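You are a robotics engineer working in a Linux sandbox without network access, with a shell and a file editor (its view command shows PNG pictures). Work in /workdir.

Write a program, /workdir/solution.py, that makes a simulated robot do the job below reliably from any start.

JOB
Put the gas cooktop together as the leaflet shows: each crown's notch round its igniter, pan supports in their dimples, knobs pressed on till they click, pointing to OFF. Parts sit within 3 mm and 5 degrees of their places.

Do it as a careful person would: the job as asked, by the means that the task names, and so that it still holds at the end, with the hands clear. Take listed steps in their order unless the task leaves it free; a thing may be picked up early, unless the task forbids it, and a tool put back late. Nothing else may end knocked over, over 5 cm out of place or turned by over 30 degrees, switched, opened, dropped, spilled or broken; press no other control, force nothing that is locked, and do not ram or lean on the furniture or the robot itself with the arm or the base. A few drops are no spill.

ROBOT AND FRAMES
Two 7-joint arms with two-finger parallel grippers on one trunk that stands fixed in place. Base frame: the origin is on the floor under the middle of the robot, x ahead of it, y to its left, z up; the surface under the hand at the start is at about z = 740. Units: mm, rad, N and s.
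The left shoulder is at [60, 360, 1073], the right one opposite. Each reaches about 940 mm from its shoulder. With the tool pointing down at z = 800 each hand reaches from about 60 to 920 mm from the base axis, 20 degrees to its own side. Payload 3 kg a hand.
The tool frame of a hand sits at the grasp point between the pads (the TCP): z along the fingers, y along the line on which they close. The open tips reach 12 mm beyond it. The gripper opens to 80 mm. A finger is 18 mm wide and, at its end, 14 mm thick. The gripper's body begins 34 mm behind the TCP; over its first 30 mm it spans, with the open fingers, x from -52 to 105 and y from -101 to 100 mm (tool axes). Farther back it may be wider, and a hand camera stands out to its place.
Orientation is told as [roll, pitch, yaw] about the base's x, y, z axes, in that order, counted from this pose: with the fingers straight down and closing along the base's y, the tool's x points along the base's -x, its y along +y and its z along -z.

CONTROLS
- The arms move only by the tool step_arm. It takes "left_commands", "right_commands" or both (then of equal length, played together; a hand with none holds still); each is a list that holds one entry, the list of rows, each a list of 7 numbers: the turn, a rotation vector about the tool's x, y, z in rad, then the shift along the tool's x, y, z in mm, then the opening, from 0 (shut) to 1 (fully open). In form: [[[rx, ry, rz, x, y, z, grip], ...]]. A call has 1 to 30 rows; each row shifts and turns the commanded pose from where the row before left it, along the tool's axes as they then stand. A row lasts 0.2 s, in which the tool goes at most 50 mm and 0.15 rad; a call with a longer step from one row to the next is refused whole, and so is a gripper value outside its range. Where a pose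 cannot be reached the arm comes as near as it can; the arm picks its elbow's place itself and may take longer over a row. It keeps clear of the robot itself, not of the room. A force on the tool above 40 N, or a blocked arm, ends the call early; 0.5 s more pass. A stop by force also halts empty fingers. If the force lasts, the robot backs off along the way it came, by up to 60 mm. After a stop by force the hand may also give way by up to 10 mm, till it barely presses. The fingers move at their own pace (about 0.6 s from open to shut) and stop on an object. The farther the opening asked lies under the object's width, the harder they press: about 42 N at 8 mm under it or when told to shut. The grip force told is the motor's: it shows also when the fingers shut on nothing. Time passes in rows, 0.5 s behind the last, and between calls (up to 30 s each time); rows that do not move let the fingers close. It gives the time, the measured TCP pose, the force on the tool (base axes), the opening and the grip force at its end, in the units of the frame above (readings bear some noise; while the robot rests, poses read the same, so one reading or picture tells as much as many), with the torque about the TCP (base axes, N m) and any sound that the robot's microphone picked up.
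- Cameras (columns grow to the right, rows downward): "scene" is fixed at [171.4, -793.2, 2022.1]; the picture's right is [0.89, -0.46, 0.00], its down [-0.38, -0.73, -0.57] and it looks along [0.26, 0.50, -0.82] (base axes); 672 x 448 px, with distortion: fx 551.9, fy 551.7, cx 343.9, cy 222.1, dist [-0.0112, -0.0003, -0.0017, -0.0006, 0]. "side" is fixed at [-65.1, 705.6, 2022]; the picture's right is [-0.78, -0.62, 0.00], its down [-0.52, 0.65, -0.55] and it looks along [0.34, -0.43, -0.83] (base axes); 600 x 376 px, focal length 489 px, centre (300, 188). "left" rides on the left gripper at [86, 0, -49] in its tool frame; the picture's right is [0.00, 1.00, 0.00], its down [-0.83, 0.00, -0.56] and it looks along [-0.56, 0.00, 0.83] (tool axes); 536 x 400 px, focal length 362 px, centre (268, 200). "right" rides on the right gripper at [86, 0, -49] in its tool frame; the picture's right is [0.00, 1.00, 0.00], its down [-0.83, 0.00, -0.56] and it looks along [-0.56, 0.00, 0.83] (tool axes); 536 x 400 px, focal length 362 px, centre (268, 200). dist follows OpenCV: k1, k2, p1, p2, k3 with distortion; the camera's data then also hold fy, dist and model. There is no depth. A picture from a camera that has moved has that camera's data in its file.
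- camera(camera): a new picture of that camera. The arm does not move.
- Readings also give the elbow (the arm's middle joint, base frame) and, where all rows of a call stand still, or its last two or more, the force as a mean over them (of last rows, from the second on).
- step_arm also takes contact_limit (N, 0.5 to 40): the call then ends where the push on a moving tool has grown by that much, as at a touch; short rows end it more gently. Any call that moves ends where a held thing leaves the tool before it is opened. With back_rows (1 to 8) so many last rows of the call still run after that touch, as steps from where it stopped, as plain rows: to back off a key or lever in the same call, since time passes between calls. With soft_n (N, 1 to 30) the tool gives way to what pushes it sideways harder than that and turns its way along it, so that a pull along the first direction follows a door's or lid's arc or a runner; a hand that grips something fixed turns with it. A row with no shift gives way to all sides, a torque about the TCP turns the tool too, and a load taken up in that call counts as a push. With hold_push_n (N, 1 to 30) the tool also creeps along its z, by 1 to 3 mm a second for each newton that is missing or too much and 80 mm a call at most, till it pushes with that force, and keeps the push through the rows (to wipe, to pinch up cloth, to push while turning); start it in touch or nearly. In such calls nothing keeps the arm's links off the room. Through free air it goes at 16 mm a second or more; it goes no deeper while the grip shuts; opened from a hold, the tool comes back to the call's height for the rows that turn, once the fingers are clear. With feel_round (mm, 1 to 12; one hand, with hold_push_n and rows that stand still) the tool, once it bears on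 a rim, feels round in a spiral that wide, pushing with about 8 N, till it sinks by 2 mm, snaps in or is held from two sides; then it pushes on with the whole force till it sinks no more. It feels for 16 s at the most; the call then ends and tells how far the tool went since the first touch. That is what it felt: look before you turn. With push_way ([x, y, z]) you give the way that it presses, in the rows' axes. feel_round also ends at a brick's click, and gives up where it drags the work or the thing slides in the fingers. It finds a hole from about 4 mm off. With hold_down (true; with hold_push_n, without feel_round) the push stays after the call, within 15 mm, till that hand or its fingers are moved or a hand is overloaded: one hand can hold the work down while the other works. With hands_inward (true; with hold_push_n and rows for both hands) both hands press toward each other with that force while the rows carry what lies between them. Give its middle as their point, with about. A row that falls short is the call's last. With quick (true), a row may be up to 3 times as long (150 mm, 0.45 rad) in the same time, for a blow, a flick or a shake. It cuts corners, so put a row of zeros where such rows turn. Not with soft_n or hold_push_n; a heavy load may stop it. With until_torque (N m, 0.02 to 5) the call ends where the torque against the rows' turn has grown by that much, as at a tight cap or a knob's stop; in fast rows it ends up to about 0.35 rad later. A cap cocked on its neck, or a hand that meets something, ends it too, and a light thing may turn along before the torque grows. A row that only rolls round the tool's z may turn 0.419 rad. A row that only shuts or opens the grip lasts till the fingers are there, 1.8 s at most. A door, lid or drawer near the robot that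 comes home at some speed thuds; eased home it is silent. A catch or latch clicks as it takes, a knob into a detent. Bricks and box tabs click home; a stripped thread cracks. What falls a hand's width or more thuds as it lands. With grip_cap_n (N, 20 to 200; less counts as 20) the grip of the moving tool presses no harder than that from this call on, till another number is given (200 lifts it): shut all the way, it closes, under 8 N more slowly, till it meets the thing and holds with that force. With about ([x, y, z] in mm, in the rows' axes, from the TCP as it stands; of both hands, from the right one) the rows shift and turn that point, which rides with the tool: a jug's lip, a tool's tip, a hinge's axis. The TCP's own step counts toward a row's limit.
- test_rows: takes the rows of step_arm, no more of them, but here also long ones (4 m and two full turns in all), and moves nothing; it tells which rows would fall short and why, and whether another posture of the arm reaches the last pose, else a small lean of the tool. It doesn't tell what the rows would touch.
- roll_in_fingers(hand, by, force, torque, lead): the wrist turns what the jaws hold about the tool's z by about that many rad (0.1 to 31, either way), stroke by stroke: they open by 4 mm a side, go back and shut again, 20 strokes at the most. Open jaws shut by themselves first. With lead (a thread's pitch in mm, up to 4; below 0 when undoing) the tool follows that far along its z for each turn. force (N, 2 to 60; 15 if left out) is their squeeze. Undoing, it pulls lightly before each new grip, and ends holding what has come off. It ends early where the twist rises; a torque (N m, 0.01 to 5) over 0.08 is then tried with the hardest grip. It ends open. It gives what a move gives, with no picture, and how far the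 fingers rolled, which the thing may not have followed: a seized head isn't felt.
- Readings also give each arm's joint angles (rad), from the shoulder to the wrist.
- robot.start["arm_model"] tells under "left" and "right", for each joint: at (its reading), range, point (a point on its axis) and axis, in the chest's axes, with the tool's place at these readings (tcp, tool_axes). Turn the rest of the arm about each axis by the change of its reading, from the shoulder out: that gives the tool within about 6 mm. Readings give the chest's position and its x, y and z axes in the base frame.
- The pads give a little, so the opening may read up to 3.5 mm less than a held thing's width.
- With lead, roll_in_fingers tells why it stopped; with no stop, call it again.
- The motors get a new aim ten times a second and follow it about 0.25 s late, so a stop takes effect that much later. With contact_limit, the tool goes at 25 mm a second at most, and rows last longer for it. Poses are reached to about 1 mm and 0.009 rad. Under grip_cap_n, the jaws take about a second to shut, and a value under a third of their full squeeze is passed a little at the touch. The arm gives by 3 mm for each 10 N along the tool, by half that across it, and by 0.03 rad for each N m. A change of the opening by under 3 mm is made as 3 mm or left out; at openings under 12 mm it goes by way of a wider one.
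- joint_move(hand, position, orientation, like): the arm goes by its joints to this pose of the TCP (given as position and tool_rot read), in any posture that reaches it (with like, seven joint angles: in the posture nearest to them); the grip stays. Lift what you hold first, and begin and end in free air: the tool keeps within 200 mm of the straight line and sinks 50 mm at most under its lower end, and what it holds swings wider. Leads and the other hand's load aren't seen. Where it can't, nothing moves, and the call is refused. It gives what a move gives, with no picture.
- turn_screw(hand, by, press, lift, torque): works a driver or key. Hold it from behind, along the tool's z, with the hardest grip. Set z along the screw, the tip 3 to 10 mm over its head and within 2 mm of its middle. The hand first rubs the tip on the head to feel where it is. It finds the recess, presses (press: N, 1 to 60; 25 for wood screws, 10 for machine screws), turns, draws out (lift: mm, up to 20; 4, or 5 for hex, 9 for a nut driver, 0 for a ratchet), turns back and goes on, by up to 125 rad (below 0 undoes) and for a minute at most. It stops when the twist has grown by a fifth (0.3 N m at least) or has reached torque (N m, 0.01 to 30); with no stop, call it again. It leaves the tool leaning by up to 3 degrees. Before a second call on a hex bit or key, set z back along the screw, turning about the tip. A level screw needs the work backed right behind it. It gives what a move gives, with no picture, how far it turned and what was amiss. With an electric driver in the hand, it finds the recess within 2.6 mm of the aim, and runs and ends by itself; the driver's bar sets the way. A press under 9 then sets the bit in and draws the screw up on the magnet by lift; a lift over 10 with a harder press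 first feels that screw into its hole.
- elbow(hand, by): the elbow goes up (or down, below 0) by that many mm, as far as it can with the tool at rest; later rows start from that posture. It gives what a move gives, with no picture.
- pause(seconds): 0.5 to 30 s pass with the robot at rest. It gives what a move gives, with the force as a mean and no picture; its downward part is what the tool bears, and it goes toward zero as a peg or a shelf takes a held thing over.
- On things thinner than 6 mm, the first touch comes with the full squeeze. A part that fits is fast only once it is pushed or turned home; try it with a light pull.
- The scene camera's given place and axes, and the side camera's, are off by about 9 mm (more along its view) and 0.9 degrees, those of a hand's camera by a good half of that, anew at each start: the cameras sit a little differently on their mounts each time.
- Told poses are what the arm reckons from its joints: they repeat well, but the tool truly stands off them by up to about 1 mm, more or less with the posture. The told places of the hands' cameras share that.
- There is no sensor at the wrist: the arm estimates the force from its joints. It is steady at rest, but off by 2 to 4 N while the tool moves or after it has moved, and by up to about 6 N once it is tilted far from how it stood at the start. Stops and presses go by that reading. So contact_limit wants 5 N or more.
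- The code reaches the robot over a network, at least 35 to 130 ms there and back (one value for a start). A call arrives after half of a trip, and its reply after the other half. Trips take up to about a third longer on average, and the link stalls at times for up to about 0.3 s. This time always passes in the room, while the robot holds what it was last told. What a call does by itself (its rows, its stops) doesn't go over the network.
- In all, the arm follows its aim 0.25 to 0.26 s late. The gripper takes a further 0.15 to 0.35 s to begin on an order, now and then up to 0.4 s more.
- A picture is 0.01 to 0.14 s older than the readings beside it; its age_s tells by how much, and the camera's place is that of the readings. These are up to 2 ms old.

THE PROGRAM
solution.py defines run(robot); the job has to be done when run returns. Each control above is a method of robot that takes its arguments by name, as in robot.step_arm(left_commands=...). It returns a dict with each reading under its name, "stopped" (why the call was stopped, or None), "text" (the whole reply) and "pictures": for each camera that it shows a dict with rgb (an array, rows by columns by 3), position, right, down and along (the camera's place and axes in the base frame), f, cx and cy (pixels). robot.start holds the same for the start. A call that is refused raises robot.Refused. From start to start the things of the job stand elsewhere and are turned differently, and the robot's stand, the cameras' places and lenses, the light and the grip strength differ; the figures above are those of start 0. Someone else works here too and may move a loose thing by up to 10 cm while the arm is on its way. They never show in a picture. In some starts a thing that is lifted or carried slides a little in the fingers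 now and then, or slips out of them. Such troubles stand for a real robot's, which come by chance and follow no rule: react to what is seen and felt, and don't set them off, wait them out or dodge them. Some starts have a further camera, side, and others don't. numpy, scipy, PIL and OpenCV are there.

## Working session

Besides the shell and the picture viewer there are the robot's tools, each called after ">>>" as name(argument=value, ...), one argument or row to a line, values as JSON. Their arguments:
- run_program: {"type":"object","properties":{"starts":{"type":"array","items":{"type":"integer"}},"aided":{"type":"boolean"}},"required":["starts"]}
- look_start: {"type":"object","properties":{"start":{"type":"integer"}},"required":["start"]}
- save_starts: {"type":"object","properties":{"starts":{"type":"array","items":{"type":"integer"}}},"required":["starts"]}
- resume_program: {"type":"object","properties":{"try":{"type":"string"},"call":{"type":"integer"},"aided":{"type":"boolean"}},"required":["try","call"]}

Start 0 reads:
time: 0.0
left_position: [477.1, 223.6, 1008.1]
left_tool_rot: [0.0, 0.0, 0.0]
left_force: [0.0, 0.0, 0.0]
left_wrist_torque: [0.0, 0.0, 0.0]
left_gripper_width: 79.9
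left_finger_force: 0.1
left_joint angles: [0.176, -0.246, 0.138, 2.515, 0.044, 0.871, 0.281]
left_elbow: [60.1, 347.9, 1399.1]
right_position: [515.3, -242.5, 1018.3]
right_tool_rot: [0.002, 0.0, 0.0]
right_force: [0.0, 0.0, 0.0]
right_wrist_torque: [0.0, 0.0, 0.0]
right_gripper_width: 79.9
right_finger_force: 0.1
right_joint angles: [0.152, -0.166, 0.098, 2.403, 0.021, 0.902, 0.236]
right_elbow: [87.1, -348.0, 1398.1]
chest position: [-0.3, -0.0, 1073.0]
chest axes: [[1.0, 0.0, 0.0], [0.0, 1.0, 0.0], [0.0, 0.0, 1.0]]
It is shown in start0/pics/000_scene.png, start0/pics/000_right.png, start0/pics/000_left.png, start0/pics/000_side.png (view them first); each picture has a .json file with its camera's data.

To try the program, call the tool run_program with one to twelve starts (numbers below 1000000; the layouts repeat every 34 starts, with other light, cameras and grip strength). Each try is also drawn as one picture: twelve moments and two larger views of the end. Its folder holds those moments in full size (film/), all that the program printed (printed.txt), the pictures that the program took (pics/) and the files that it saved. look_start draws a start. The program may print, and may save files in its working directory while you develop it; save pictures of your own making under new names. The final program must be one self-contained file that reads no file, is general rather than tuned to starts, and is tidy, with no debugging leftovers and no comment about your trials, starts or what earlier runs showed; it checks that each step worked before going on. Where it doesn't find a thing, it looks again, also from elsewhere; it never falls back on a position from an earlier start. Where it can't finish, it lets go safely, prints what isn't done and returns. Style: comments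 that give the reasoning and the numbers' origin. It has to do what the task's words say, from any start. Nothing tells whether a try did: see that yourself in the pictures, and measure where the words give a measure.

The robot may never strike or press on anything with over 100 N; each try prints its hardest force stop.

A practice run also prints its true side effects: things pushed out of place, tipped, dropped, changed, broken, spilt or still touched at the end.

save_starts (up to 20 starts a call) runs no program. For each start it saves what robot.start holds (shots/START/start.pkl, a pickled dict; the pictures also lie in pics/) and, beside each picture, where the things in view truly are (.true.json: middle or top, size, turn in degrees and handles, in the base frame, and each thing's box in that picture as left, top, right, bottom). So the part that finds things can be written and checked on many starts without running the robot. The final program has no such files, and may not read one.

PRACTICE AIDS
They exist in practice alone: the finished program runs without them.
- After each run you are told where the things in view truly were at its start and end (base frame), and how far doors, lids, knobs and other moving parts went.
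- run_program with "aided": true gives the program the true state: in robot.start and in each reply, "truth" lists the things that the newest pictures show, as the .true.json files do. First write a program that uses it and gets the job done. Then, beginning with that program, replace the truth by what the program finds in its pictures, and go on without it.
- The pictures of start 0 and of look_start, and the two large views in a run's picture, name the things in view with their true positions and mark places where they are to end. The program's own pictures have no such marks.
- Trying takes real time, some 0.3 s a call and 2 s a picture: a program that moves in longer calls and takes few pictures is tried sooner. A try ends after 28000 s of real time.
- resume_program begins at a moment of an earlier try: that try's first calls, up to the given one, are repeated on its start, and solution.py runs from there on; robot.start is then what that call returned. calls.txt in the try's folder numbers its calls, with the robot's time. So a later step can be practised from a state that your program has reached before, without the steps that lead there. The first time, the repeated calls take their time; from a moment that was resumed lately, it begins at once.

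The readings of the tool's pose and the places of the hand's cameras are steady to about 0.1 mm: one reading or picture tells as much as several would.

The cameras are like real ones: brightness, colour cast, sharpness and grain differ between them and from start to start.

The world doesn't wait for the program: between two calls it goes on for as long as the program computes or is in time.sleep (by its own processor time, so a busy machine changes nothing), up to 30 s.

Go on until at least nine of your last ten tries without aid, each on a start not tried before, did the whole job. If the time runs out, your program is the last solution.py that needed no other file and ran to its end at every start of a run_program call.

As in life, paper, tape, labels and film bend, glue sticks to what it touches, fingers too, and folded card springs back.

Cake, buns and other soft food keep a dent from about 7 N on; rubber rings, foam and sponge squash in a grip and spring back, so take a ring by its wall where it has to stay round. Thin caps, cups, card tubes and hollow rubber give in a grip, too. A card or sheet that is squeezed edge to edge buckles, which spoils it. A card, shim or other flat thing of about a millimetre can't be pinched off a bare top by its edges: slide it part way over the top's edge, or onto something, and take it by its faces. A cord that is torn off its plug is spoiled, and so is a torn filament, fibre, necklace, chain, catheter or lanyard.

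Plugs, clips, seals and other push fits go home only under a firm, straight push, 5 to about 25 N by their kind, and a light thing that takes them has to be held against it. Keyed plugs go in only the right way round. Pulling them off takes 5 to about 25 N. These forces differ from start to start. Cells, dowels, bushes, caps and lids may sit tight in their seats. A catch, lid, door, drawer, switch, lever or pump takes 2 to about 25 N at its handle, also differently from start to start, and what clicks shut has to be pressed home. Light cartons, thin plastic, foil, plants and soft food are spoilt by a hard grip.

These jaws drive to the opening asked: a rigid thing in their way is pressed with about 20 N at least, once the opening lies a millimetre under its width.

```bash
cd /workdir; ls -laR . | head -60; nproc; free -g; python3 -c "import cv2, numpy, scipy; print(cv2.__version__, numpy.__version__, scipy.__version__)"; python3 --version
```

```text
.:
total 16
drwxr-xr-x  4 agent agent 4096 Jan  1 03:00 .
drwxr-xr-x 22 root  root  4096 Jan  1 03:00 ..
drwxr-xr-x  2 agent agent 4096 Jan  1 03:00 pics
drwxr-xr-x  3 agent agent 4096 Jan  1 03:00 start0

./pics:
total 8
drwxr-xr-x 2 agent agent 4096 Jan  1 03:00 .
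drwxr-xr-x 4 agent agent 4096 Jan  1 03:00 ..

./start0:
total 12
drwxr-xr-x 3 agent agent 4096 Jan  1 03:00 .
drwxr-xr-x 4 agent agent 4096 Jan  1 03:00 ..
drwxr-xr-x 2 agent agent 4096 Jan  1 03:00 pics

./start0/pics:
total 1384
drwxr-xr-x 2 agent agent   4096 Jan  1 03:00 .
drwxr-xr-x 3 agent agent   4096 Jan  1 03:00 ..
-rw-r--r-- 1 agent agent    194 Jan  1  1970 000_left.json
-rw-r--r-- 1 agent agent 250281 Jan  1  1970 000_left.png
-rw-r--r-- 1 agent agent    194 Jan  1  1970 000_right.json
-rw-r--r-- 1 agent agent 303365 Jan  1  1970 000_right.png
-rw-r--r-- 1 agent agent    278 Jan  1  1970 000_scene.json
-rw-r--r-- 1 agent agent 445827 Jan  1  1970 000_scene.png
-rw-r--r-- 1 agent agent    196 Jan  1  1970 000_side.json
-rw-r--r-- 1 agent agent 382490 Jan  1  1970 000_side.png
2
               total        used        free      shared  buff/cache   available
Mem:               3           0           3           0           0           3
Swap:              0           0           0
4.12.0 2.3.5 1.16.1
Python 3.13.15
```

View /workdir/start0/pics/000_scene.png

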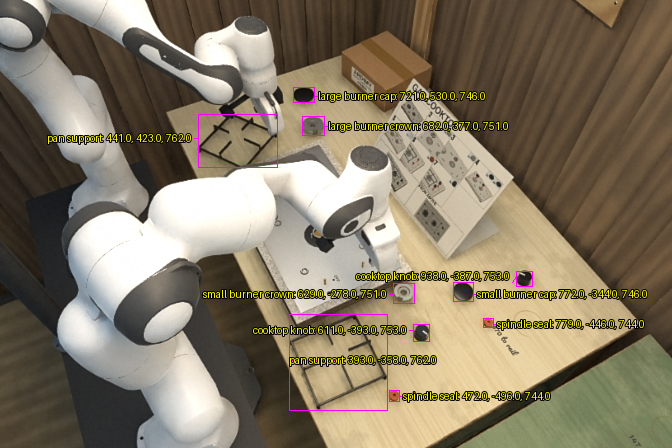

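View /workdir/start0/pics/000_right.png

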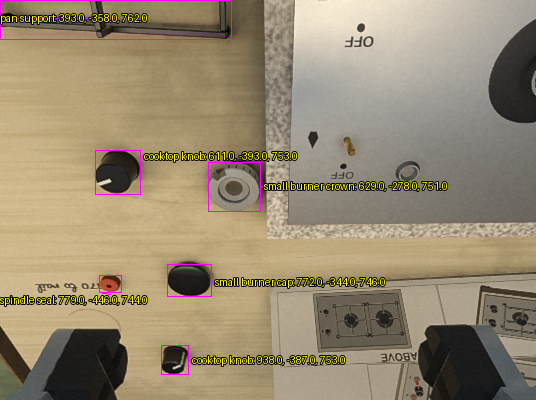

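View /workdir/start0/pics/000_left.png

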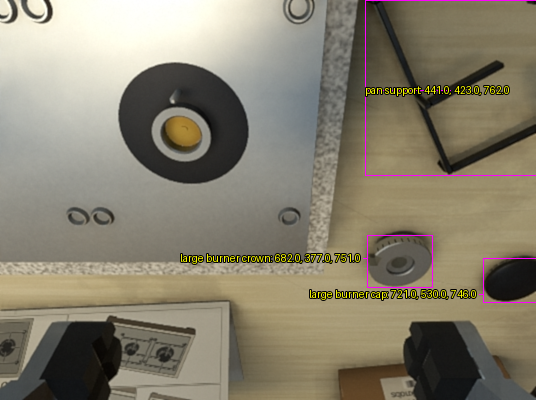

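View /workdir/start0/pics/000_side.png

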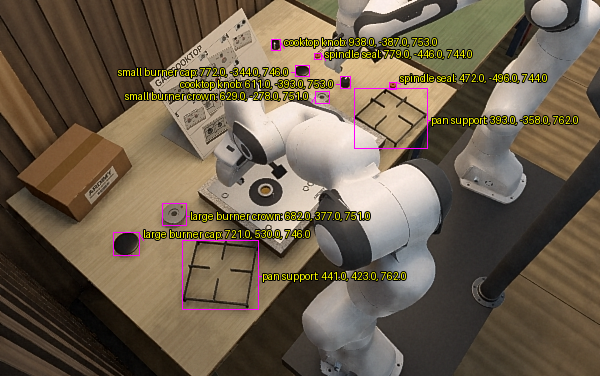

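>>> save_starts(
  starts=[0,1,2,3,4,5,6,7,8,9,10,11,12,13,14,15,16],
)

```text
shots/0: start.pkl, pics/000_scene.true.json, pics/000_right.true.json, pics/000_left.true.json, pics/000_side.true.json
shots/1: start.pkl, pics/000_scene.true.json, pics/000_right.true.json, pics/000_left.true.json, pics/000_side.true.json
shots/2: start.pkl, pics/000_scene.true.json, pics/000_right.true.json, pics/000_left.true.json, pics/000_side.true.json
shots/3: start.pkl, pics/000_scene.true.json, pics/000_right.true.json, pics/000_left.true.json, pics/000_side.true.json
shots/4: start.pkl, pics/000_scene.true.json, pics/000_right.true.json, pics/000_left.true.json, pics/000_side.true.json
shots/5: start.pkl, pics/000_scene.true.json, pics/000_right.true.json, pics/000_left.true.json, pics/000_side.true.json
shots/6: start.pkl, pics/000_scene.true.json, pics/000_right.true.json, pics/000_left.true.json, pics/000_side.true.json
shots/7: start.pkl, pics/000_scene.true.json, pics/000_right.true.json, pics/000_left.true.json, pics/000_side.true.json
shots/8: start.pkl, pics/000_scene.true.json, pics/000_right.true.json, pics/000_left.true.json, pics/000_side.true.json
shots/9: start.pkl, pics/000_scene.true.json, pics/000_right.true.json, pics/000_left.true.json, pics/000_side.true.json
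shots/10: start.pkl, pics/000_scene.true.json, pics/000_right.true.json, pics/000_left.true.json, pics/000_side.true.json
shots/11: start.pkl, pics/000_scene.true.json, pics/000_right.true.json, pics/000_left.true.json, pics/000_side.true.json
shots/12: start.pkl, pics/000_scene.true.json, pics/000_right.true.json, pics/000_left.true.json, pics/000_side.true.json
shots/13: start.pkl, pics/000_scene.true.json, pics/000_right.true.json, pics/000_left.true.json, pics/000_side.true.json
shots/14: start.pkl, pics/000_scene.true.json, pics/000_right.true.json, pics/000_left.true.json, pics/000_side.true.json
shots/15: start.pkl, pics/000_scene.true.json, pics/000_right.true.json, pics/000_left.true.json, pics/000_side.true.json
shots/16: start.pkl, pics/000_scene.true.json, pics/000_right.true.json, pics/000_left.true.json, pics/000_side.true.json
```

```bash
cd /workdir; cat start0/pics/*.json; ls -R shots | head -40; cat shots/0/pics/*scene.true.json
```

```text
{"position": [391.2, 223.5, 1057.9], "right": [0.0012, 1.0, 0.0005], "down": [0.8265, -0.0013, 0.5631], "along": [0.5631, -0.0003, -0.8265], "f": 361.9, "cx": 268.0, "cy": 200.0, "age_s": 0.027}{"position": [429.9, -243.8, 1067.3], "right": [0.0015, 1.0, 0.0016], "down": [0.8262, -0.0021, 0.5633], "along": [0.5633, 0.0005, -0.8262], "f": 361.9, "cx": 268.0, "cy": 200.0, "age_s": 0.022}{"position": [171.4, -793.2, 2022.1], "right": [0.8862, -0.4632, 0.0], "down": [-0.3808, -0.7286, -0.5693], "along": [0.2637, 0.5045, -0.8221], "f": 551.9, "cx": 343.9, "cy": 222.1, "fy": 551.7, "dist": [-0.0112, -0.0003, -0.0017, -0.0006, 0], "model": "radial", "age_s": 0.084}{"position": [-65.1, 705.6, 2022.0], "right": [-0.7823, -0.6229, 0.0], "down": [-0.5195, 0.6524, -0.5518], "along": [0.3437, -0.4316, -0.834], "f": 488.7, "cx":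 300.0, "cy": 188.0, "age_s": 0.105}shots:
0
1
10
11
12
13
14
15
16
2
3
4
5
6
7
8
9

shots/0:
pics
start.pkl

shots/0/pics:
000_left.json
000_left.png
000_left.true.json
000_right.json
000_right.png
000_right.true.json
000_scene.json
000_scene.png
000_scene.true.json
000_side.json
000_side.png
000_side.true.json

shots/1:
pics
start.pkl
{"time_s": 0.0, "things": [{"name": "large burner crown", "centre": [682.0, 377.0, 751.0], "size": [69.0, 69.0, 22.0], "yaw": -13.0, "tilt": 0, "foot_top_z": [740.0, 762.0], "box": [302, 116, 324, 135]}, {"name": "large burner cap", "centre": [721.0, 530.0, 746.0], "size": [72.0, 72.0, 12.0], "yaw": -128.0, "tilt": 0, "foot_top_z": [740.0, 752.0], "box": [293, 87, 314, 102]}, {"name": "pan support", "centre": [441.0, 423.0, 762.0], "size": [181.0, 181.0, 44.0], "yaw": 33.0, "tilt": 0, "foot_top_z": [740.0, 784.0], "box": [198, 114, 277, 167]}, {"name": "spindle seal", "centre": [779.0, -446.0, 744.0], "size": [23.0, 24.0, 9.0], "yaw": -48.0, "tilt": 0, "foot_top_z": [740.0, 749.0], "box": [483, 318, 493, 327]}, {"name": "small burner crown", "centre": [629.0, -278.0, 751.0], "size": [51.0, 51.0, 22.0], "yaw": -55.0, "tilt": 0, "foot_top_z": [740.0, 762.0], "box": [393, 283, 414, 303]}, {"name": "small burner cap", "centre": [772.0, -344.0, 746.0], "size": [54.0, 54.0, 12.0], "yaw": 82.0, "tilt": 0, "foot_top_z": [740.0, 752.0], "box": [453, 282, 473, 301]}, {"name": "pan support", "centre": [393.0, -358.0, 762.0], "size": [181.0, 181.0, 44.0], "yaw": 177.0, "tilt": 0, "foot_top_z": [740.0, 784.0], "box": [289, 314, 387, 410]}, {"name": "spindle seal", "centre": [472.0, -496.0, 744.0], "size": [23.0, 24.0, 9.0], "yaw": -109.0, "tilt": 0, "foot_top_z": [740.0, 749.0], "box": [389, 390, 399, 401]}, {"name": "cooktop knob", "centre": [938.0,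 -387.0, 753.0], "size": [38.0, 38.0, 26.0], "yaw": 33.0, "tilt": 0, "foot_top_z": [740.0, 766.0], "box": [516, 271, 532, 286]}, {"name": "cooktop knob", "centre": [611.0, -393.0, 753.0], "size": [38.0, 38.0, 26.0], "yaw": -161.0, "tilt": 0, "foot_top_z": [740.0, 766.0], "box": [413, 324, 429, 341]}]}
```

>>> save_starts(
  starts=[17,18,19,20,21,22,23,24,25,26,27,28,29,30,31,32,33],
)

```text
shots/17: start.pkl, pics/000_scene.true.json, pics/000_right.true.json, pics/000_left.true.json, pics/000_side.true.json
shots/18: start.pkl, pics/000_scene.true.json, pics/000_right.true.json, pics/000_left.true.json, pics/000_side.true.json
shots/19: start.pkl, pics/000_scene.true.json, pics/000_right.true.json, pics/000_left.true.json, pics/000_side.true.json
shots/20: start.pkl, pics/000_scene.true.json, pics/000_right.true.json, pics/000_left.true.json, pics/000_side.true.json
shots/21: start.pkl, pics/000_scene.true.json, pics/000_right.true.json, pics/000_left.true.json, pics/000_side.true.json
shots/22: start.pkl, pics/000_scene.true.json, pics/000_right.true.json, pics/000_left.true.json, pics/000_side.true.json
shots/23: start.pkl, pics/000_scene.true.json, pics/000_right.true.json, pics/000_left.true.json, pics/000_side.true.json
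shots/24: start.pkl, pics/000_scene.true.json, pics/000_right.true.json, pics/000_left.true.json, pics/000_side.true.json
shots/25: start.pkl, pics/000_scene.true.json, pics/000_right.true.json, pics/000_left.true.json, pics/000_side.true.json
shots/26: start.pkl, pics/000_scene.true.json, pics/000_right.true.json, pics/000_left.true.json, pics/000_side.true.json
shots/27: start.pkl, pics/000_scene.true.json, pics/000_right.true.json, pics/000_left.true.json, pics/000_side.true.json
shots/28: start.pkl, pics/000_scene.true.json, pics/000_right.true.json, pics/000_left.true.json, pics/000_side.true.json
shots/29: start.pkl, pics/000_scene.true.json, pics/000_right.true.json, pics/000_left.true.json, pics/000_side.true.json
shots/30: start.pkl, pics/000_scene.true.json, pics/000_right.true.json, pics/000_left.true.json, pics/000_side.true.json
shots/31: start.pkl, pics/000_scene.true.json, pics/000_right.true.json, pics/000_left.true.json, pics/000_side.true.json
shots/32: start.pkl, pics/000_scene.true.json, pics/000_right.true.json, pics/000_left.true.json, pics/000_side.true.json
shots/33: start.pkl, pics/000_scene.true.json, pics/000_right.true.json, pics/000_left.true.json, pics/000_side.true.json
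```

```bash
cd /workdir; python3 -c "
import pickle
d=pickle.load(open('shots/0/start.pkl','rb'))
for k,v in d.items():
    if k=='pictures':
        for c,p in v.items(): print(c,{a:(b.shape if a=='rgb' else b) for a,b in p.items()})
    else: print(k,repr(v))
"
```

```text
stopped None
text 'time: 0.0\nleft_position: [477.1, 223.6, 1008.1]\nleft_tool_rot: [0.0, 0.0, 0.0]\nleft_force: [0.0, 0.0, 0.0]\nleft_wrist_torque: [0.0, 0.0, 0.0]\nleft_gripper_width: 79.9\nleft_finger_force: 0.1\nleft_joint angles: [0.176, -0.246, 0.138, 2.515, 0.044, 0.871, 0.281]\nleft_elbow: [60.1, 347.9, 1399.1]\nright_position: [515.3, -242.5, 1018.3]\nright_tool_rot: [0.002, 0.0, 0.0]\nright_force: [0.0, 0.0, 0.0]\nright_wrist_torque: [0.0, 0.0, 0.0]\nright_gripper_width: 79.9\nright_finger_force: 0.1\nright_joint angles: [0.152, -0.166, 0.098, 2.403, 0.021, 0.902, 0.236]\nright_elbow: [87.1, -348.0, 1398.1]\nchest position: [-0.3, -0.0, 1073.0]\nchest axes: [[1.0, 0.0, 0.0], [0.0, 1.0, 0.0], [0.0, 0.0, 1.0]]'
time 0.0
left_position [477.1, 223.6, 1008.1]
left_tool_rot [0.0, 0.0, 0.0]
left_force [0.0, 0.0, 0.0]
left_wrist_torque [0.0, 0.0, 0.0]
left_gripper_width 79.9
left_finger_force 0.1
left_joint angles [0.176, -0.246, 0.138, 2.515, 0.044, 0.871, 0.281]
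left_elbow [60.1, 347.9, 1399.1]
right_position [515.3, -242.5, 1018.3]
right_tool_rot [0.002, 0.0, 0.0]
right_force [0.0, 0.0, 0.0]
right_wrist_torque [0.0, 0.0, 0.0]
right_gripper_width 79.9
right_finger_force 0.1
right_joint angles [0.152, -0.166, 0.098, 2.403, 0.021, 0.902, 0.236]
right_elbow [87.1, -348.0, 1398.1]
chest position [-0.3, -0.0, 1073.0]
chest axes [[1.0, 0.0, 0.0], [0.0, 1.0, 0.0], [0.0, 0.0, 1.0]]
scene {'position': array([ 171.4, -793.2, 2022.1]), 'right': array([ 0.8862, -0.4632,  0.    ]), 'down': array([-0.3808, -0.7286, -0.5693]), 'along': array([ 0.2637,  0.5045, -0.8221]), 'f': 551.9, 'cx': 343.9, 'cy': 222.1, 'fy': 551.7, 'dist': array([-0.0112, -0.0003, -0.0017, -0.0006,  0.    ]), 'model': 'radial', 'age_s': 0.084, 'rgb': (448, 672, 3)}
right {'position': array([ 429.9, -243.8, 1067.3]), 'right': array([0.0015, 1.    , 0.0016]), 'down': array([ 0.8262, -0.0021,  0.5633]), 'along': array([ 5.633e-01,  5.000e-04, -8.262e-01]), 'f': 361.9, 'cx': 268.0, 'cy': 200.0, 'age_s': 0.022, 'rgb': (400, 536, 3)}
left {'position': array([ 391.2,  223.5, 1057.9]), 'right': array([1.2e-03, 1.0e+00, 5.0e-04]), 'down': array([ 0.8265, -0.0013,  0.5631]), 'along': array([ 5.631e-01, -3.000e-04, -8.265e-01]), 'f': 361.9, 'cx': 268.0, 'cy': 200.0, 'age_s': 0.027, 'rgb': (400, 536, 3)}
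side {'position': array([ -65.1,  705.6, 2022. ]), 'right': array([-0.7823, -0.6229,  0.    ]), 'down': array([-0.5195,  0.6524, -0.5518]), 'along': array([ 0.3437, -0.4316, -0.834 ]), 'f': 488.7, 'cx': 300.0, 'cy': 188.0, 'age_s': 0.105, 'rgb': (376, 600, 3)}
arm_model {'left': {'at': [0.1768, -0.24574, 0.13806, 2.51467, 0.04381, 0.87074, 0.28187], 'range': [[-2.86234, 2.86234], [-1.72788, 1.72788], [-2.86234, 2.86234], [0.10472, 3.03687], [-2.86234, 2.86234], [-0.57596, 3.12414], [-3.64774, 2.07694]], 'point': [[60.0, 360.0, 0.0], [60.0, 360.0, 0.0], [-15.7, 373.5, 306.5], [60.3, 348.4, 326.4], [392.4, 248.3, 142.1], [392.4, 248.3, 142.1], [477.0, 223.7, 35.1]], 'axis': [[0.0, 0.0, -1.0], [0.1758, 0.9844, 0.0], [0.2396, -0.0428, -0.9699], [0.3055, 0.9516, 0.0335], [-0.7347, 0.2132, 0.6441], [0.2787, 0.9604, 0.0], [-0.0003, 0.0001, 1.0]], 'slides': [False, False, False, False, False, False, False], 'tcp': [477.0, 223.7, -64.9], 'tool_axes': [[-1.0, 0.0006, -0.0003], [0.0006, 1.0, -0.0001], [0.0003, -0.0001, -1.0]]}, 'right': {'at': [0.15272, -0.16616, 0.09809, 2.40384, 0.02164, 0.90216, 0.23649], 'range': [[-2.86234, 2.86234], [-1.72788, 1.72788], [-2.86234, 2.86234], [0.10472, 3.03687], [-2.86234, 2.86234], [-0.57596, 3.12414], [-3.64774, 2.07694]], 'point': [[60.0, -360.0, 0.0], [60.0, -360.0, 0.0], [8.4, -367.9, 311.7], [87.2, -347.6, 325.2], [429.6, -263.3, 152.3], [429.6, -263.3, 152.3], [515.2, -242.6, 45.3]], 'axis': [[0.0, 0.0, 1.0], [-0.1521, 0.9884, 0.0], [-0.1634, -0.0251, 0.9862], [-0.2468, 0.9689, -0.0162], [0.7634, 0.1841, -0.6191], [-0.2339, 0.9723, 0.0007], [0.0009, 0.001, -1.0]], 'slides': [False, False, False, False, False, False, False], 'tcp': [515.3, -242.6, -54.7], 'tool_axes': [[-1.0, 0.0004, -0.0009], [0.0004, 1.0, 0.001], [0.0009, 0.001, -1.0]]}}
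```

```bash
cd /workdir; mkdir -p dev v; cat > dev/lay.py <<'E'
import pickle, json, glob, numpy as np
from PIL import Image
for s in range(34):
    d=pickle.load(open(f'shots/{s}/start.pkl','rb'))
    seen={}
    for f in glob.glob(f'shots/{s}/pics/*.true.json'):
        for t in json.load(open(f))['things']:
            seen[(t['name'],tuple(t['centre']))]=t
    print('==',s,d['left_position'],d['right_position'],list(d['pictures']), d['chest position'])
    for k in sorted(seen):
        t=seen[k]; print('   ',t['name'],t['centre'],t['size'],t['yaw'],t['tilt'],t['foot_top_z'],{a:b for a,b in t.items() if a not in('name','centre','size','yaw','tilt','foot_top_z','box')} or '')
E
python3 dev/lay.py > v/lay.txt; head -130 v/lay.txt
python3 - <<'E'
from PIL import Image
for k in range(0,34,6):
    W=Image.new('RGB',(672*3,448*2))
    for i in range(6):
        if k+i<34: W.paste(Image.open(f'/workdir/shots/{k+i}/pics/000_scene.png'),(672*(i%3),448*(i//3)))
    W.save(f'/workdir/v/scenes{k}.png')
E
```

```text
== 0 [477.1, 223.6, 1008.1] [515.3, -242.5, 1018.3] ['scene', 'right', 'left', 'side'] [-0.3, -0.0, 1073.0]
    cooktop knob [611.0, -393.0, 753.0] [38.0, 38.0, 26.0] -161.0 0 [740.0, 766.0] 
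    cooktop knob [938.0, -387.0, 753.0] [38.0, 38.0, 26.0] 33.0 0 [740.0, 766.0] 
    large burner cap [721.0, 530.0, 746.0] [72.0, 72.0, 12.0] -128.0 0 [740.0, 752.0] 
    large burner crown [682.0, 377.0, 751.0] [69.0, 69.0, 22.0] -13.0 0 [740.0, 762.0] 
    pan support [393.0, -358.0, 762.0] [181.0, 181.0, 44.0] 177.0 0 [740.0, 784.0] 
    pan support [441.0, 423.0, 762.0] [181.0, 181.0, 44.0] 33.0 0 [740.0, 784.0] 
    small burner cap [772.0, -344.0, 746.0] [54.0, 54.0, 12.0] 82.0 0 [740.0, 752.0] 
    small burner crown [629.0, -278.0, 751.0] [51.0, 51.0, 22.0] -55.0 0 [740.0, 762.0] 
    spindle seal [472.0, -496.0, 744.0] [23.0, 24.0, 9.0] -109.0 0 [740.0, 749.0] 
    spindle seal [779.0, -446.0, 744.0] [23.0, 24.0, 9.0] -48.0 0 [740.0, 749.0] 
== 1 [590.6, 189.4, 1007.9] [539.8, -237.3, 1094.0] ['scene', 'right', 'left', 'side'] [-0.0, -0.0, 1073.1]
    cooktop knob [673.0, -375.0, 753.0] [38.0, 38.0, 26.0] 4.0 0 [740.0, 766.0] 
    cooktop knob [865.0, -341.0, 753.0] [38.0, 38.0, 26.0] -7.0 0 [740.0, 766.0] 
    large burner cap [712.0, 493.0, 746.0] [72.0, 72.0, 12.0] 80.0 0 [740.0, 752.0] 
    large burner crown [647.0, 366.0, 751.0] [69.0, 69.0, 22.0] 107.0 0 [740.0, 762.0] 
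    leaflet [897.0, -56.0, 873.0] [420.0, 193.0, 265.0] -92.0 0 [740.0, 1005.0] 
    pan support [442.0, -349.0, 762.0] [181.0, 181.0, 44.0] 178.0 0 [740.0, 784.0] 
    pan support [490.0, 450.0, 762.0] [181.0, 181.0, 44.0] -88.0 0 [740.0, 784.0] 
    small burner cap [792.0, -351.0, 746.0] [54.0, 54.0, 12.0] 173.0 0 [740.0, 752.0] 
    small burner crown [707.0, -287.0, 751.0] [51.0, 51.0, 22.0] -140.0 0 [740.0, 762.0] 
    spindle seal [573.0, -300.0, 744.0] [23.0, 24.0, 9.0] 50.0 0 [740.0, 749.0] 
    spindle seal [667.0, -519.0, 744.0] [23.0, 24.0, 9.0] 164.0 0 [740.0, 749.0] 
== 2 [406.8, 430.8, 1018.0] [479.3, 74.7, 1026.8] ['scene', 'right', 'left', 'side'] [-0.1, -0.1, 1073.0]
    cooktop knob [699.0, -189.0, 753.0] [38.0, 38.0, 26.0] -86.0 0 [740.0, 766.0] 
    cooktop knob [761.0, 48.0, 753.0] [38.0, 38.0, 26.0] 79.0 0 [740.0, 766.0] 
    large burner cap [511.0, 641.0, 746.0] [72.0, 72.0, 12.0] 73.0 0 [740.0, 752.0] 
    large burner crown [496.0, 793.0, 751.0] [69.0, 69.0, 22.0] 113.0 0 [740.0, 762.0] 
    leaflet [693.0, 321.0, 873.0] [420.0, 193.0, 265.0] -93.0 0 [740.0, 1005.0] 
    pan support [309.0, -57.0, 762.0] [181.0, 181.0, 44.0] -171.0 0 [740.0, 784.0] 
    pan support [313.0, 809.0, 762.0] [181.0, 181.0, 44.0] -171.0 0 [740.0, 784.0] 
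    small burner cap [468.0, -17.0, 746.0] [54.0, 54.0, 12.0] -121.0 0 [740.0, 752.0] 
    small burner crown [607.0, 46.0, 751.0] [51.0, 51.0, 22.0] 96.0 0 [740.0, 762.0] 
    spindle seal [471.0, -236.0, 744.0] [23.0, 24.0, 9.0] -160.0 0 [740.0, 749.0] 
    spindle seal [834.0, 124.0, 744.0] [23.0, 24.0, 9.0] 76.0 0 [740.0, 749.0] 
== 3 [522.1, 110.3, 1056.5] [283.9, -715.1, 1014.0] ['scene', 'right', 'left', 'side'] [-0.1, 0.2, 1073.1]
    cooktop knob [384.0, -392.0, 753.0] [38.0, 38.0, 26.0] 16.0 0 [740.0, 766.0] 
    cooktop knob [812.0, -550.0, 753.0] [38.0, 38.0, 26.0] -11.0 0 [740.0, 766.0] 
    large burner cap [818.0, 358.0, 746.0] [72.0, 72.0, 12.0] 156.0 0 [740.0, 752.0] 
    large burner crown [680.0, 287.0, 751.0] [69.0, 69.0, 22.0] -90.0 0 [740.0, 762.0] 
    pan support [489.0, -582.0, 762.0] [181.0, 181.0, 44.0] 22.0 0 [740.0, 784.0] 
    pan support [505.0, 385.0, 762.0] [181.0, 181.0, 44.0] -149.0 0 [740.0, 784.0] 
    small burner cap [665.0, -383.0, 746.0] [54.0, 54.0, 12.0] -39.0 0 [740.0, 752.0] 
    small burner crown [768.0, -471.0, 751.0] [51.0, 51.0, 22.0] -84.0 0 [740.0, 762.0] 
    spindle seal [749.0, -608.0, 744.0] [23.0, 24.0, 9.0] -82.0 0 [740.0, 749.0] 
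    spindle seal [845.0, -456.0, 744.0] [23.0, 24.0, 9.0] 129.0 0 [740.0, 749.0] 
== 4 [596.6, 216.3, 1049.6] [521.9, -301.4, 1110.4] ['scene', 'right', 'left', 'side'] [0.1, -0.2, 1072.9]
    cooktop knob [660.0, -341.0, 753.0] [38.0, 38.0, 26.0] -14.0 0 [740.0, 766.0] 
    cooktop knob [719.0, -204.0, 753.0] [38.0, 38.0, 26.0] -16.0 0 [740.0, 766.0] 
    large burner cap [576.0, 489.0, 746.0] [72.0, 72.0, 12.0] 166.0 0 [740.0, 752.0] 
    large burner crown [527.0, 338.0, 751.0] [69.0, 69.0, 22.0] 171.0 0 [740.0, 762.0] 
    leaflet [745.0, 67.0, 873.0] [420.0, 193.0, 265.0] -97.0 0 [740.0, 1005.0] 
    pan support [320.0, 410.0, 762.0] [181.0, 181.0, 44.0] -101.0 0 [740.0, 784.0] 
    pan support [340.0, -476.0, 762.0] [181.0, 181.0, 44.0] 55.0 0 [740.0, 784.0] 
    small burner cap [248.0, -282.0, 746.0] [54.0, 54.0, 12.0] -46.0 0 [740.0, 752.0] 
    small burner crown [860.0, -353.0, 751.0] [51.0, 51.0, 22.0] -155.0 0 [740.0, 762.0] 
    spindle seal [459.0, -310.0, 744.0] [23.0, 24.0, 9.0] 180.0 0 [740.0, 749.0] 
    spindle seal [608.0, -275.0, 744.0] [23.0, 24.0, 9.0] -95.0 0 [740.0, 749.0] 
== 5 [577.4, 229.6, 1106.2] [556.9, -255.0, 1114.0] ['scene', 'right', 'left', 'side'] [-0.0, -0.0, 1073.0]
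    cooktop knob [844.0, -225.0, 753.0] [38.0, 38.0, 26.0] 57.0 0 [740.0, 766.0] 
    cooktop knob [935.0, -345.0, 753.0] [38.0, 38.0, 26.0] 57.0 0 [740.0, 766.0] 
    large burner cap [628.0, 488.0, 746.0] [72.0, 72.0, 12.0] -94.0 0 [740.0, 752.0] 
    large burner crown [732.0, 391.0, 751.0] [69.0, 69.0, 22.0] -45.0 0 [740.0, 762.0] 
    leaflet [855.0, 43.0, 873.0] [420.0, 193.0, 265.0] -96.0 0 [740.0, 1005.0] 
    pan support [429.0, 471.0, 762.0] [181.0, 181.0, 44.0] 62.0 0 [740.0, 784.0] 
    pan support [440.0, -428.0, 762.0] [181.0, 181.0, 44.0] 14.0 0 [740.0, 784.0] 
    small burner cap [642.0, -287.0, 746.0] [54.0, 54.0, 12.0] 124.0 0 [740.0, 752.0] 
    small burner crown [748.0, -366.0, 751.0] [51.0, 51.0, 22.0] -27.0 0 [740.0, 762.0] 
    spindle seal [649.0, -413.0, 744.0] [23.0, 24.0, 9.0] -170.0 0 [740.0, 749.0] 
    spindle seal [700.0, -46.0, 744.0] [23.0, 24.0, 9.0] 139.0 0 [740.0, 749.0] 
== 6 [534.3, 302.0, 1068.8] [661.3, -193.7, 1113.6] ['scene', 'right', 'left', 'side'] [-0.1, 0.0, 1073.1]
    cooktop knob [634.0, -327.0, 753.0] [38.0, 38.0, 26.0] -30.0 0 [740.0, 766.0] 
    cooktop knob [886.0, -137.0, 753.0] [38.0, 38.0, 26.0] -126.0 0 [740.0, 766.0] 
    large burner cap [770.0, 478.0, 746.0] [72.0, 72.0, 12.0] 163.0 0 [740.0, 752.0] 
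    large burner crown [639.0, 460.0, 751.0] [69.0, 69.0, 22.0] 117.0 0 [740.0, 762.0] 
    leaflet [855.0, 149.0, 873.0] [420.0, 193.0, 265.0] -108.0 0 [740.0, 1005.0] 
    pan support [436.0, -250.0, 762.0] [181.0, 181.0, 44.0] 175.0 0 [740.0, 784.0] 
    pan support [439.0, 510.0, 762.0] [181.0, 181.0, 44.0] 146.0 0 [740.0, 784.0] 
    small burner cap [733.0, -462.0, 746.0] [54.0, 54.0, 12.0] 11.0 0 [740.0, 752.0] 
    small burner crown [554.0, -447.0, 751.0] [51.0, 51.0, 22.0] -5.0 0 [740.0, 762.0] 
    spindle seal [650.0, -184.0, 744.0] [23.0, 24.0, 9.0] -97.0 0 [740.0, 749.0] 
    spindle seal [893.0, -348.0, 744.0] [23.0, 24.0, 9.0] -11.0 0 [740.0, 749.0] 
== 7 [639.4, 167.1, 1112.9] [478.4, -307.4, 1111.7] ['scene', 'right', 'left', 'side'] [-0.1, -0.2, 1072.8]
    cooktop knob [742.0, -524.0, 753.0] [38.0, 38.0, 26.0] -145.0 0 [740.0, 766.0] 
    cooktop knob [818.0, -407.0, 753.0] [38.0, 38.0, 26.0] -1.0 0 [740.0, 766.0] 
    large burner cap [736.0, 361.0, 746.0] [72.0, 72.0, 12.0] 79.0 0 [740.0, 752.0] 
    large burner crown [604.0, 331.0, 751.0] [69.0, 69.0, 22.0] 71.0 0 [740.0, 762.0] 
    leaflet [838.0, 56.0, 873.0] [420.0, 193.0, 265.0] -78.0 0 [740.0, 1005.0] 
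    pan support [396.0, -352.0, 762.0] [181.0, 181.0, 44.0] -88.0 0 [740.0, 784.0] 
    pan support [405.0, 486.0, 762.0] [181.0, 181.0, 44.0] 12.0 0 [740.0, 784.0] 
    small burner cap [564.0, -438.0, 746.0] [54.0, 54.0, 12.0] -41.0 0 [740.0, 752.0] 
    small burner crown [592.0, -286.0, 751.0] [51.0, 51.0, 22.0] 11.0 0 [740.0, 762.0] 
    spindle seal [797.0, -248.0, 744.0] [23.0, 24.0, 9.0] 56.0 0 [740.0, 749.0] 
    spindle seal [892.0, -246.0, 744.0] [23.0, 24.0, 9.0] 136.0 0 [740.0, 749.0] 
== 8 [545.8, 178.3, 1048.4] [481.2, -334.1, 1008.6] ['scene', 'right', 'left', 'side'] [-0.1, 0.3, 1073.1]
    cooktop knob [753.0, -497.0, 753.0] [38.0, 38.0, 26.0] 121.0 0 [740.0, 766.0] 
    cooktop knob [812.0, -253.0, 753.0] [38.0, 38.0, 26.0] -125.0 0 [740.0, 766.0] 
    large burner cap [718.0, 378.0, 746.0] [72.0, 72.0, 12.0] 23.0 0 [740.0, 752.0] 
    large burner crown [597.0, 364.0, 751.0] [69.0, 69.0, 22.0] -147.0 0 [740.0, 762.0] 
    leaflet [829.0, 72.0, 873.0] [420.0, 193.0, 265.0] -105.0 0 [740.0, 1005.0] 
    pan support [424.0, 462.0, 762.0] [181.0, 181.0, 44.0] 99.0 0 [740.0, 784.0] 
    pan support [429.0, -367.0, 762.0] [181.0, 181.0, 44.0] -170.0 0 [740.0, 784.0] 
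    small burner cap [487.0, -538.0, 746.0] [54.0, 54.0, 12.0] 106.0 0 [740.0, 752.0] 
    small burner crown [626.0, -356.0, 751.0] [51.0, 51.0, 22.0] -144.0 0 [740.0, 762.0] 
    spindle seal [720.0, -273.0, 744.0] [23.0, 24.0, 9.0] 149.0 0 [740.0, 749.0] 
    spindle seal [885.0, -235.0, 744.0] [23.0, 24.0, 9.0] -65.0 0 [740.0, 749.0] 
== 9 [613.0, 230.8, 1061.9] [571.3, -352.3, 1029.7] ['scene', 'right', 'left', 'side'] [-0.0, 0.1, 1073.1]
    cooktop knob [685.0, -353.0, 753.0] [38.0, 38.0, 26.0] 159.0 0 [740.0, 766.0] 
    cooktop knob [732.0, -441.0, 753.0] [38.0, 38.0, 26.0] 180.0 0 [740.0, 766.0] 
    large burner cap [708.0, 419.0, 746.0] [72.0, 72.0, 12.0] 106.0 0 [740.0, 752.0] 
    large burner crown [725.0, 306.0, 751.0] [69.0, 69.0, 22.0] -108.0 0 [740.0, 762.0] 
    leaflet [874.0, 4.0, 873.0] [420.0, 193.0, 265.0] -102.0 0 [740.0, 1005.0] 
    pan support [485.0, 425.0, 762.0] [181.0, 181.0, 44.0] -152.0 0 [740.0, 784.0] 
    pan support [510.0, -424.0, 762.0] [181.0, 181.0, 44.0] -96.0 0 [740.0, 784.0] 
    small burner cap [875.0, -490.0, 746.0] [54.0, 54.0, 12.0] 6.0 0 [740.0, 752.0] 
    small burner crown [854.0, -365.0, 751.0] [51.0, 51.0, 22.0] -90.0 0 [740.0, 762.0] 
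    spindle seal [619.0, -589.0, 744.0] [23.0, 24.0, 9.0] 144.0 0 [740.0, 749.0] 
    spindle seal [818.0, -270.0, 744.0] [23.0, 24.0, 9.0] -162.0 0 [740.0, 749.0] 
== 10 [550.7, 161.2, 1094.1] [597.1, -361.9, 1032.9] ['scene', 'right', 'left', 'side'] [0.2, -0.0, 1073.0]
    cooktop knob [516.0, -493.0, 753.0] [38.0, 38.0, 26.0] 20.0 0 [740.0, 766.0] 
    cooktop knob [762.0, -268.0, 753.0] [38.0, 38.0, 26.0] 28.0 0 [740.0, 766.0] 
    large burner cap [680.0, 493.0, 746.0] [72.0, 72.0, 12.0] 66.0 0 [740.0, 752.0] 
    large burner crown [662.0, 314.0, 751.0] [69.0, 69.0, 22.0] 174.0 0 [740.0, 762.0] 
    leaflet [801.0, 33.0, 873.0] [420.0, 193.0, 265.0] -96.0 0 [740.0, 1005.0] 
    pan support [377.0, -392.0, 762.0] [181.0, 181.0, 44.0] 96.0 0 [740.0, 784.0] 
    pan support [421.0, 536.0, 762.0] [181.0, 181.0, 44.0] 169.0 0 [740.0, 784.0] 
    small burner cap [666.0, -244.0, 746.0] [54.0, 54.0, 12.0] 45.0 0 [740.0, 752.0] 
    small burner crown [540.0, -265.0, 751.0] [51.0, 51.0, 22.0] 108.0 0 [740.0, 762.0] 
    spindle seal [547.0, -333.0, 744.0] [23.0, 24.0, 9.0] 176.0 0 [740.0, 749.0] 
    spindle seal [651.0, -27.0, 744.0] [23.0, 24.0, 9.0] -108.0 0 [740.0, 749.0] 
```

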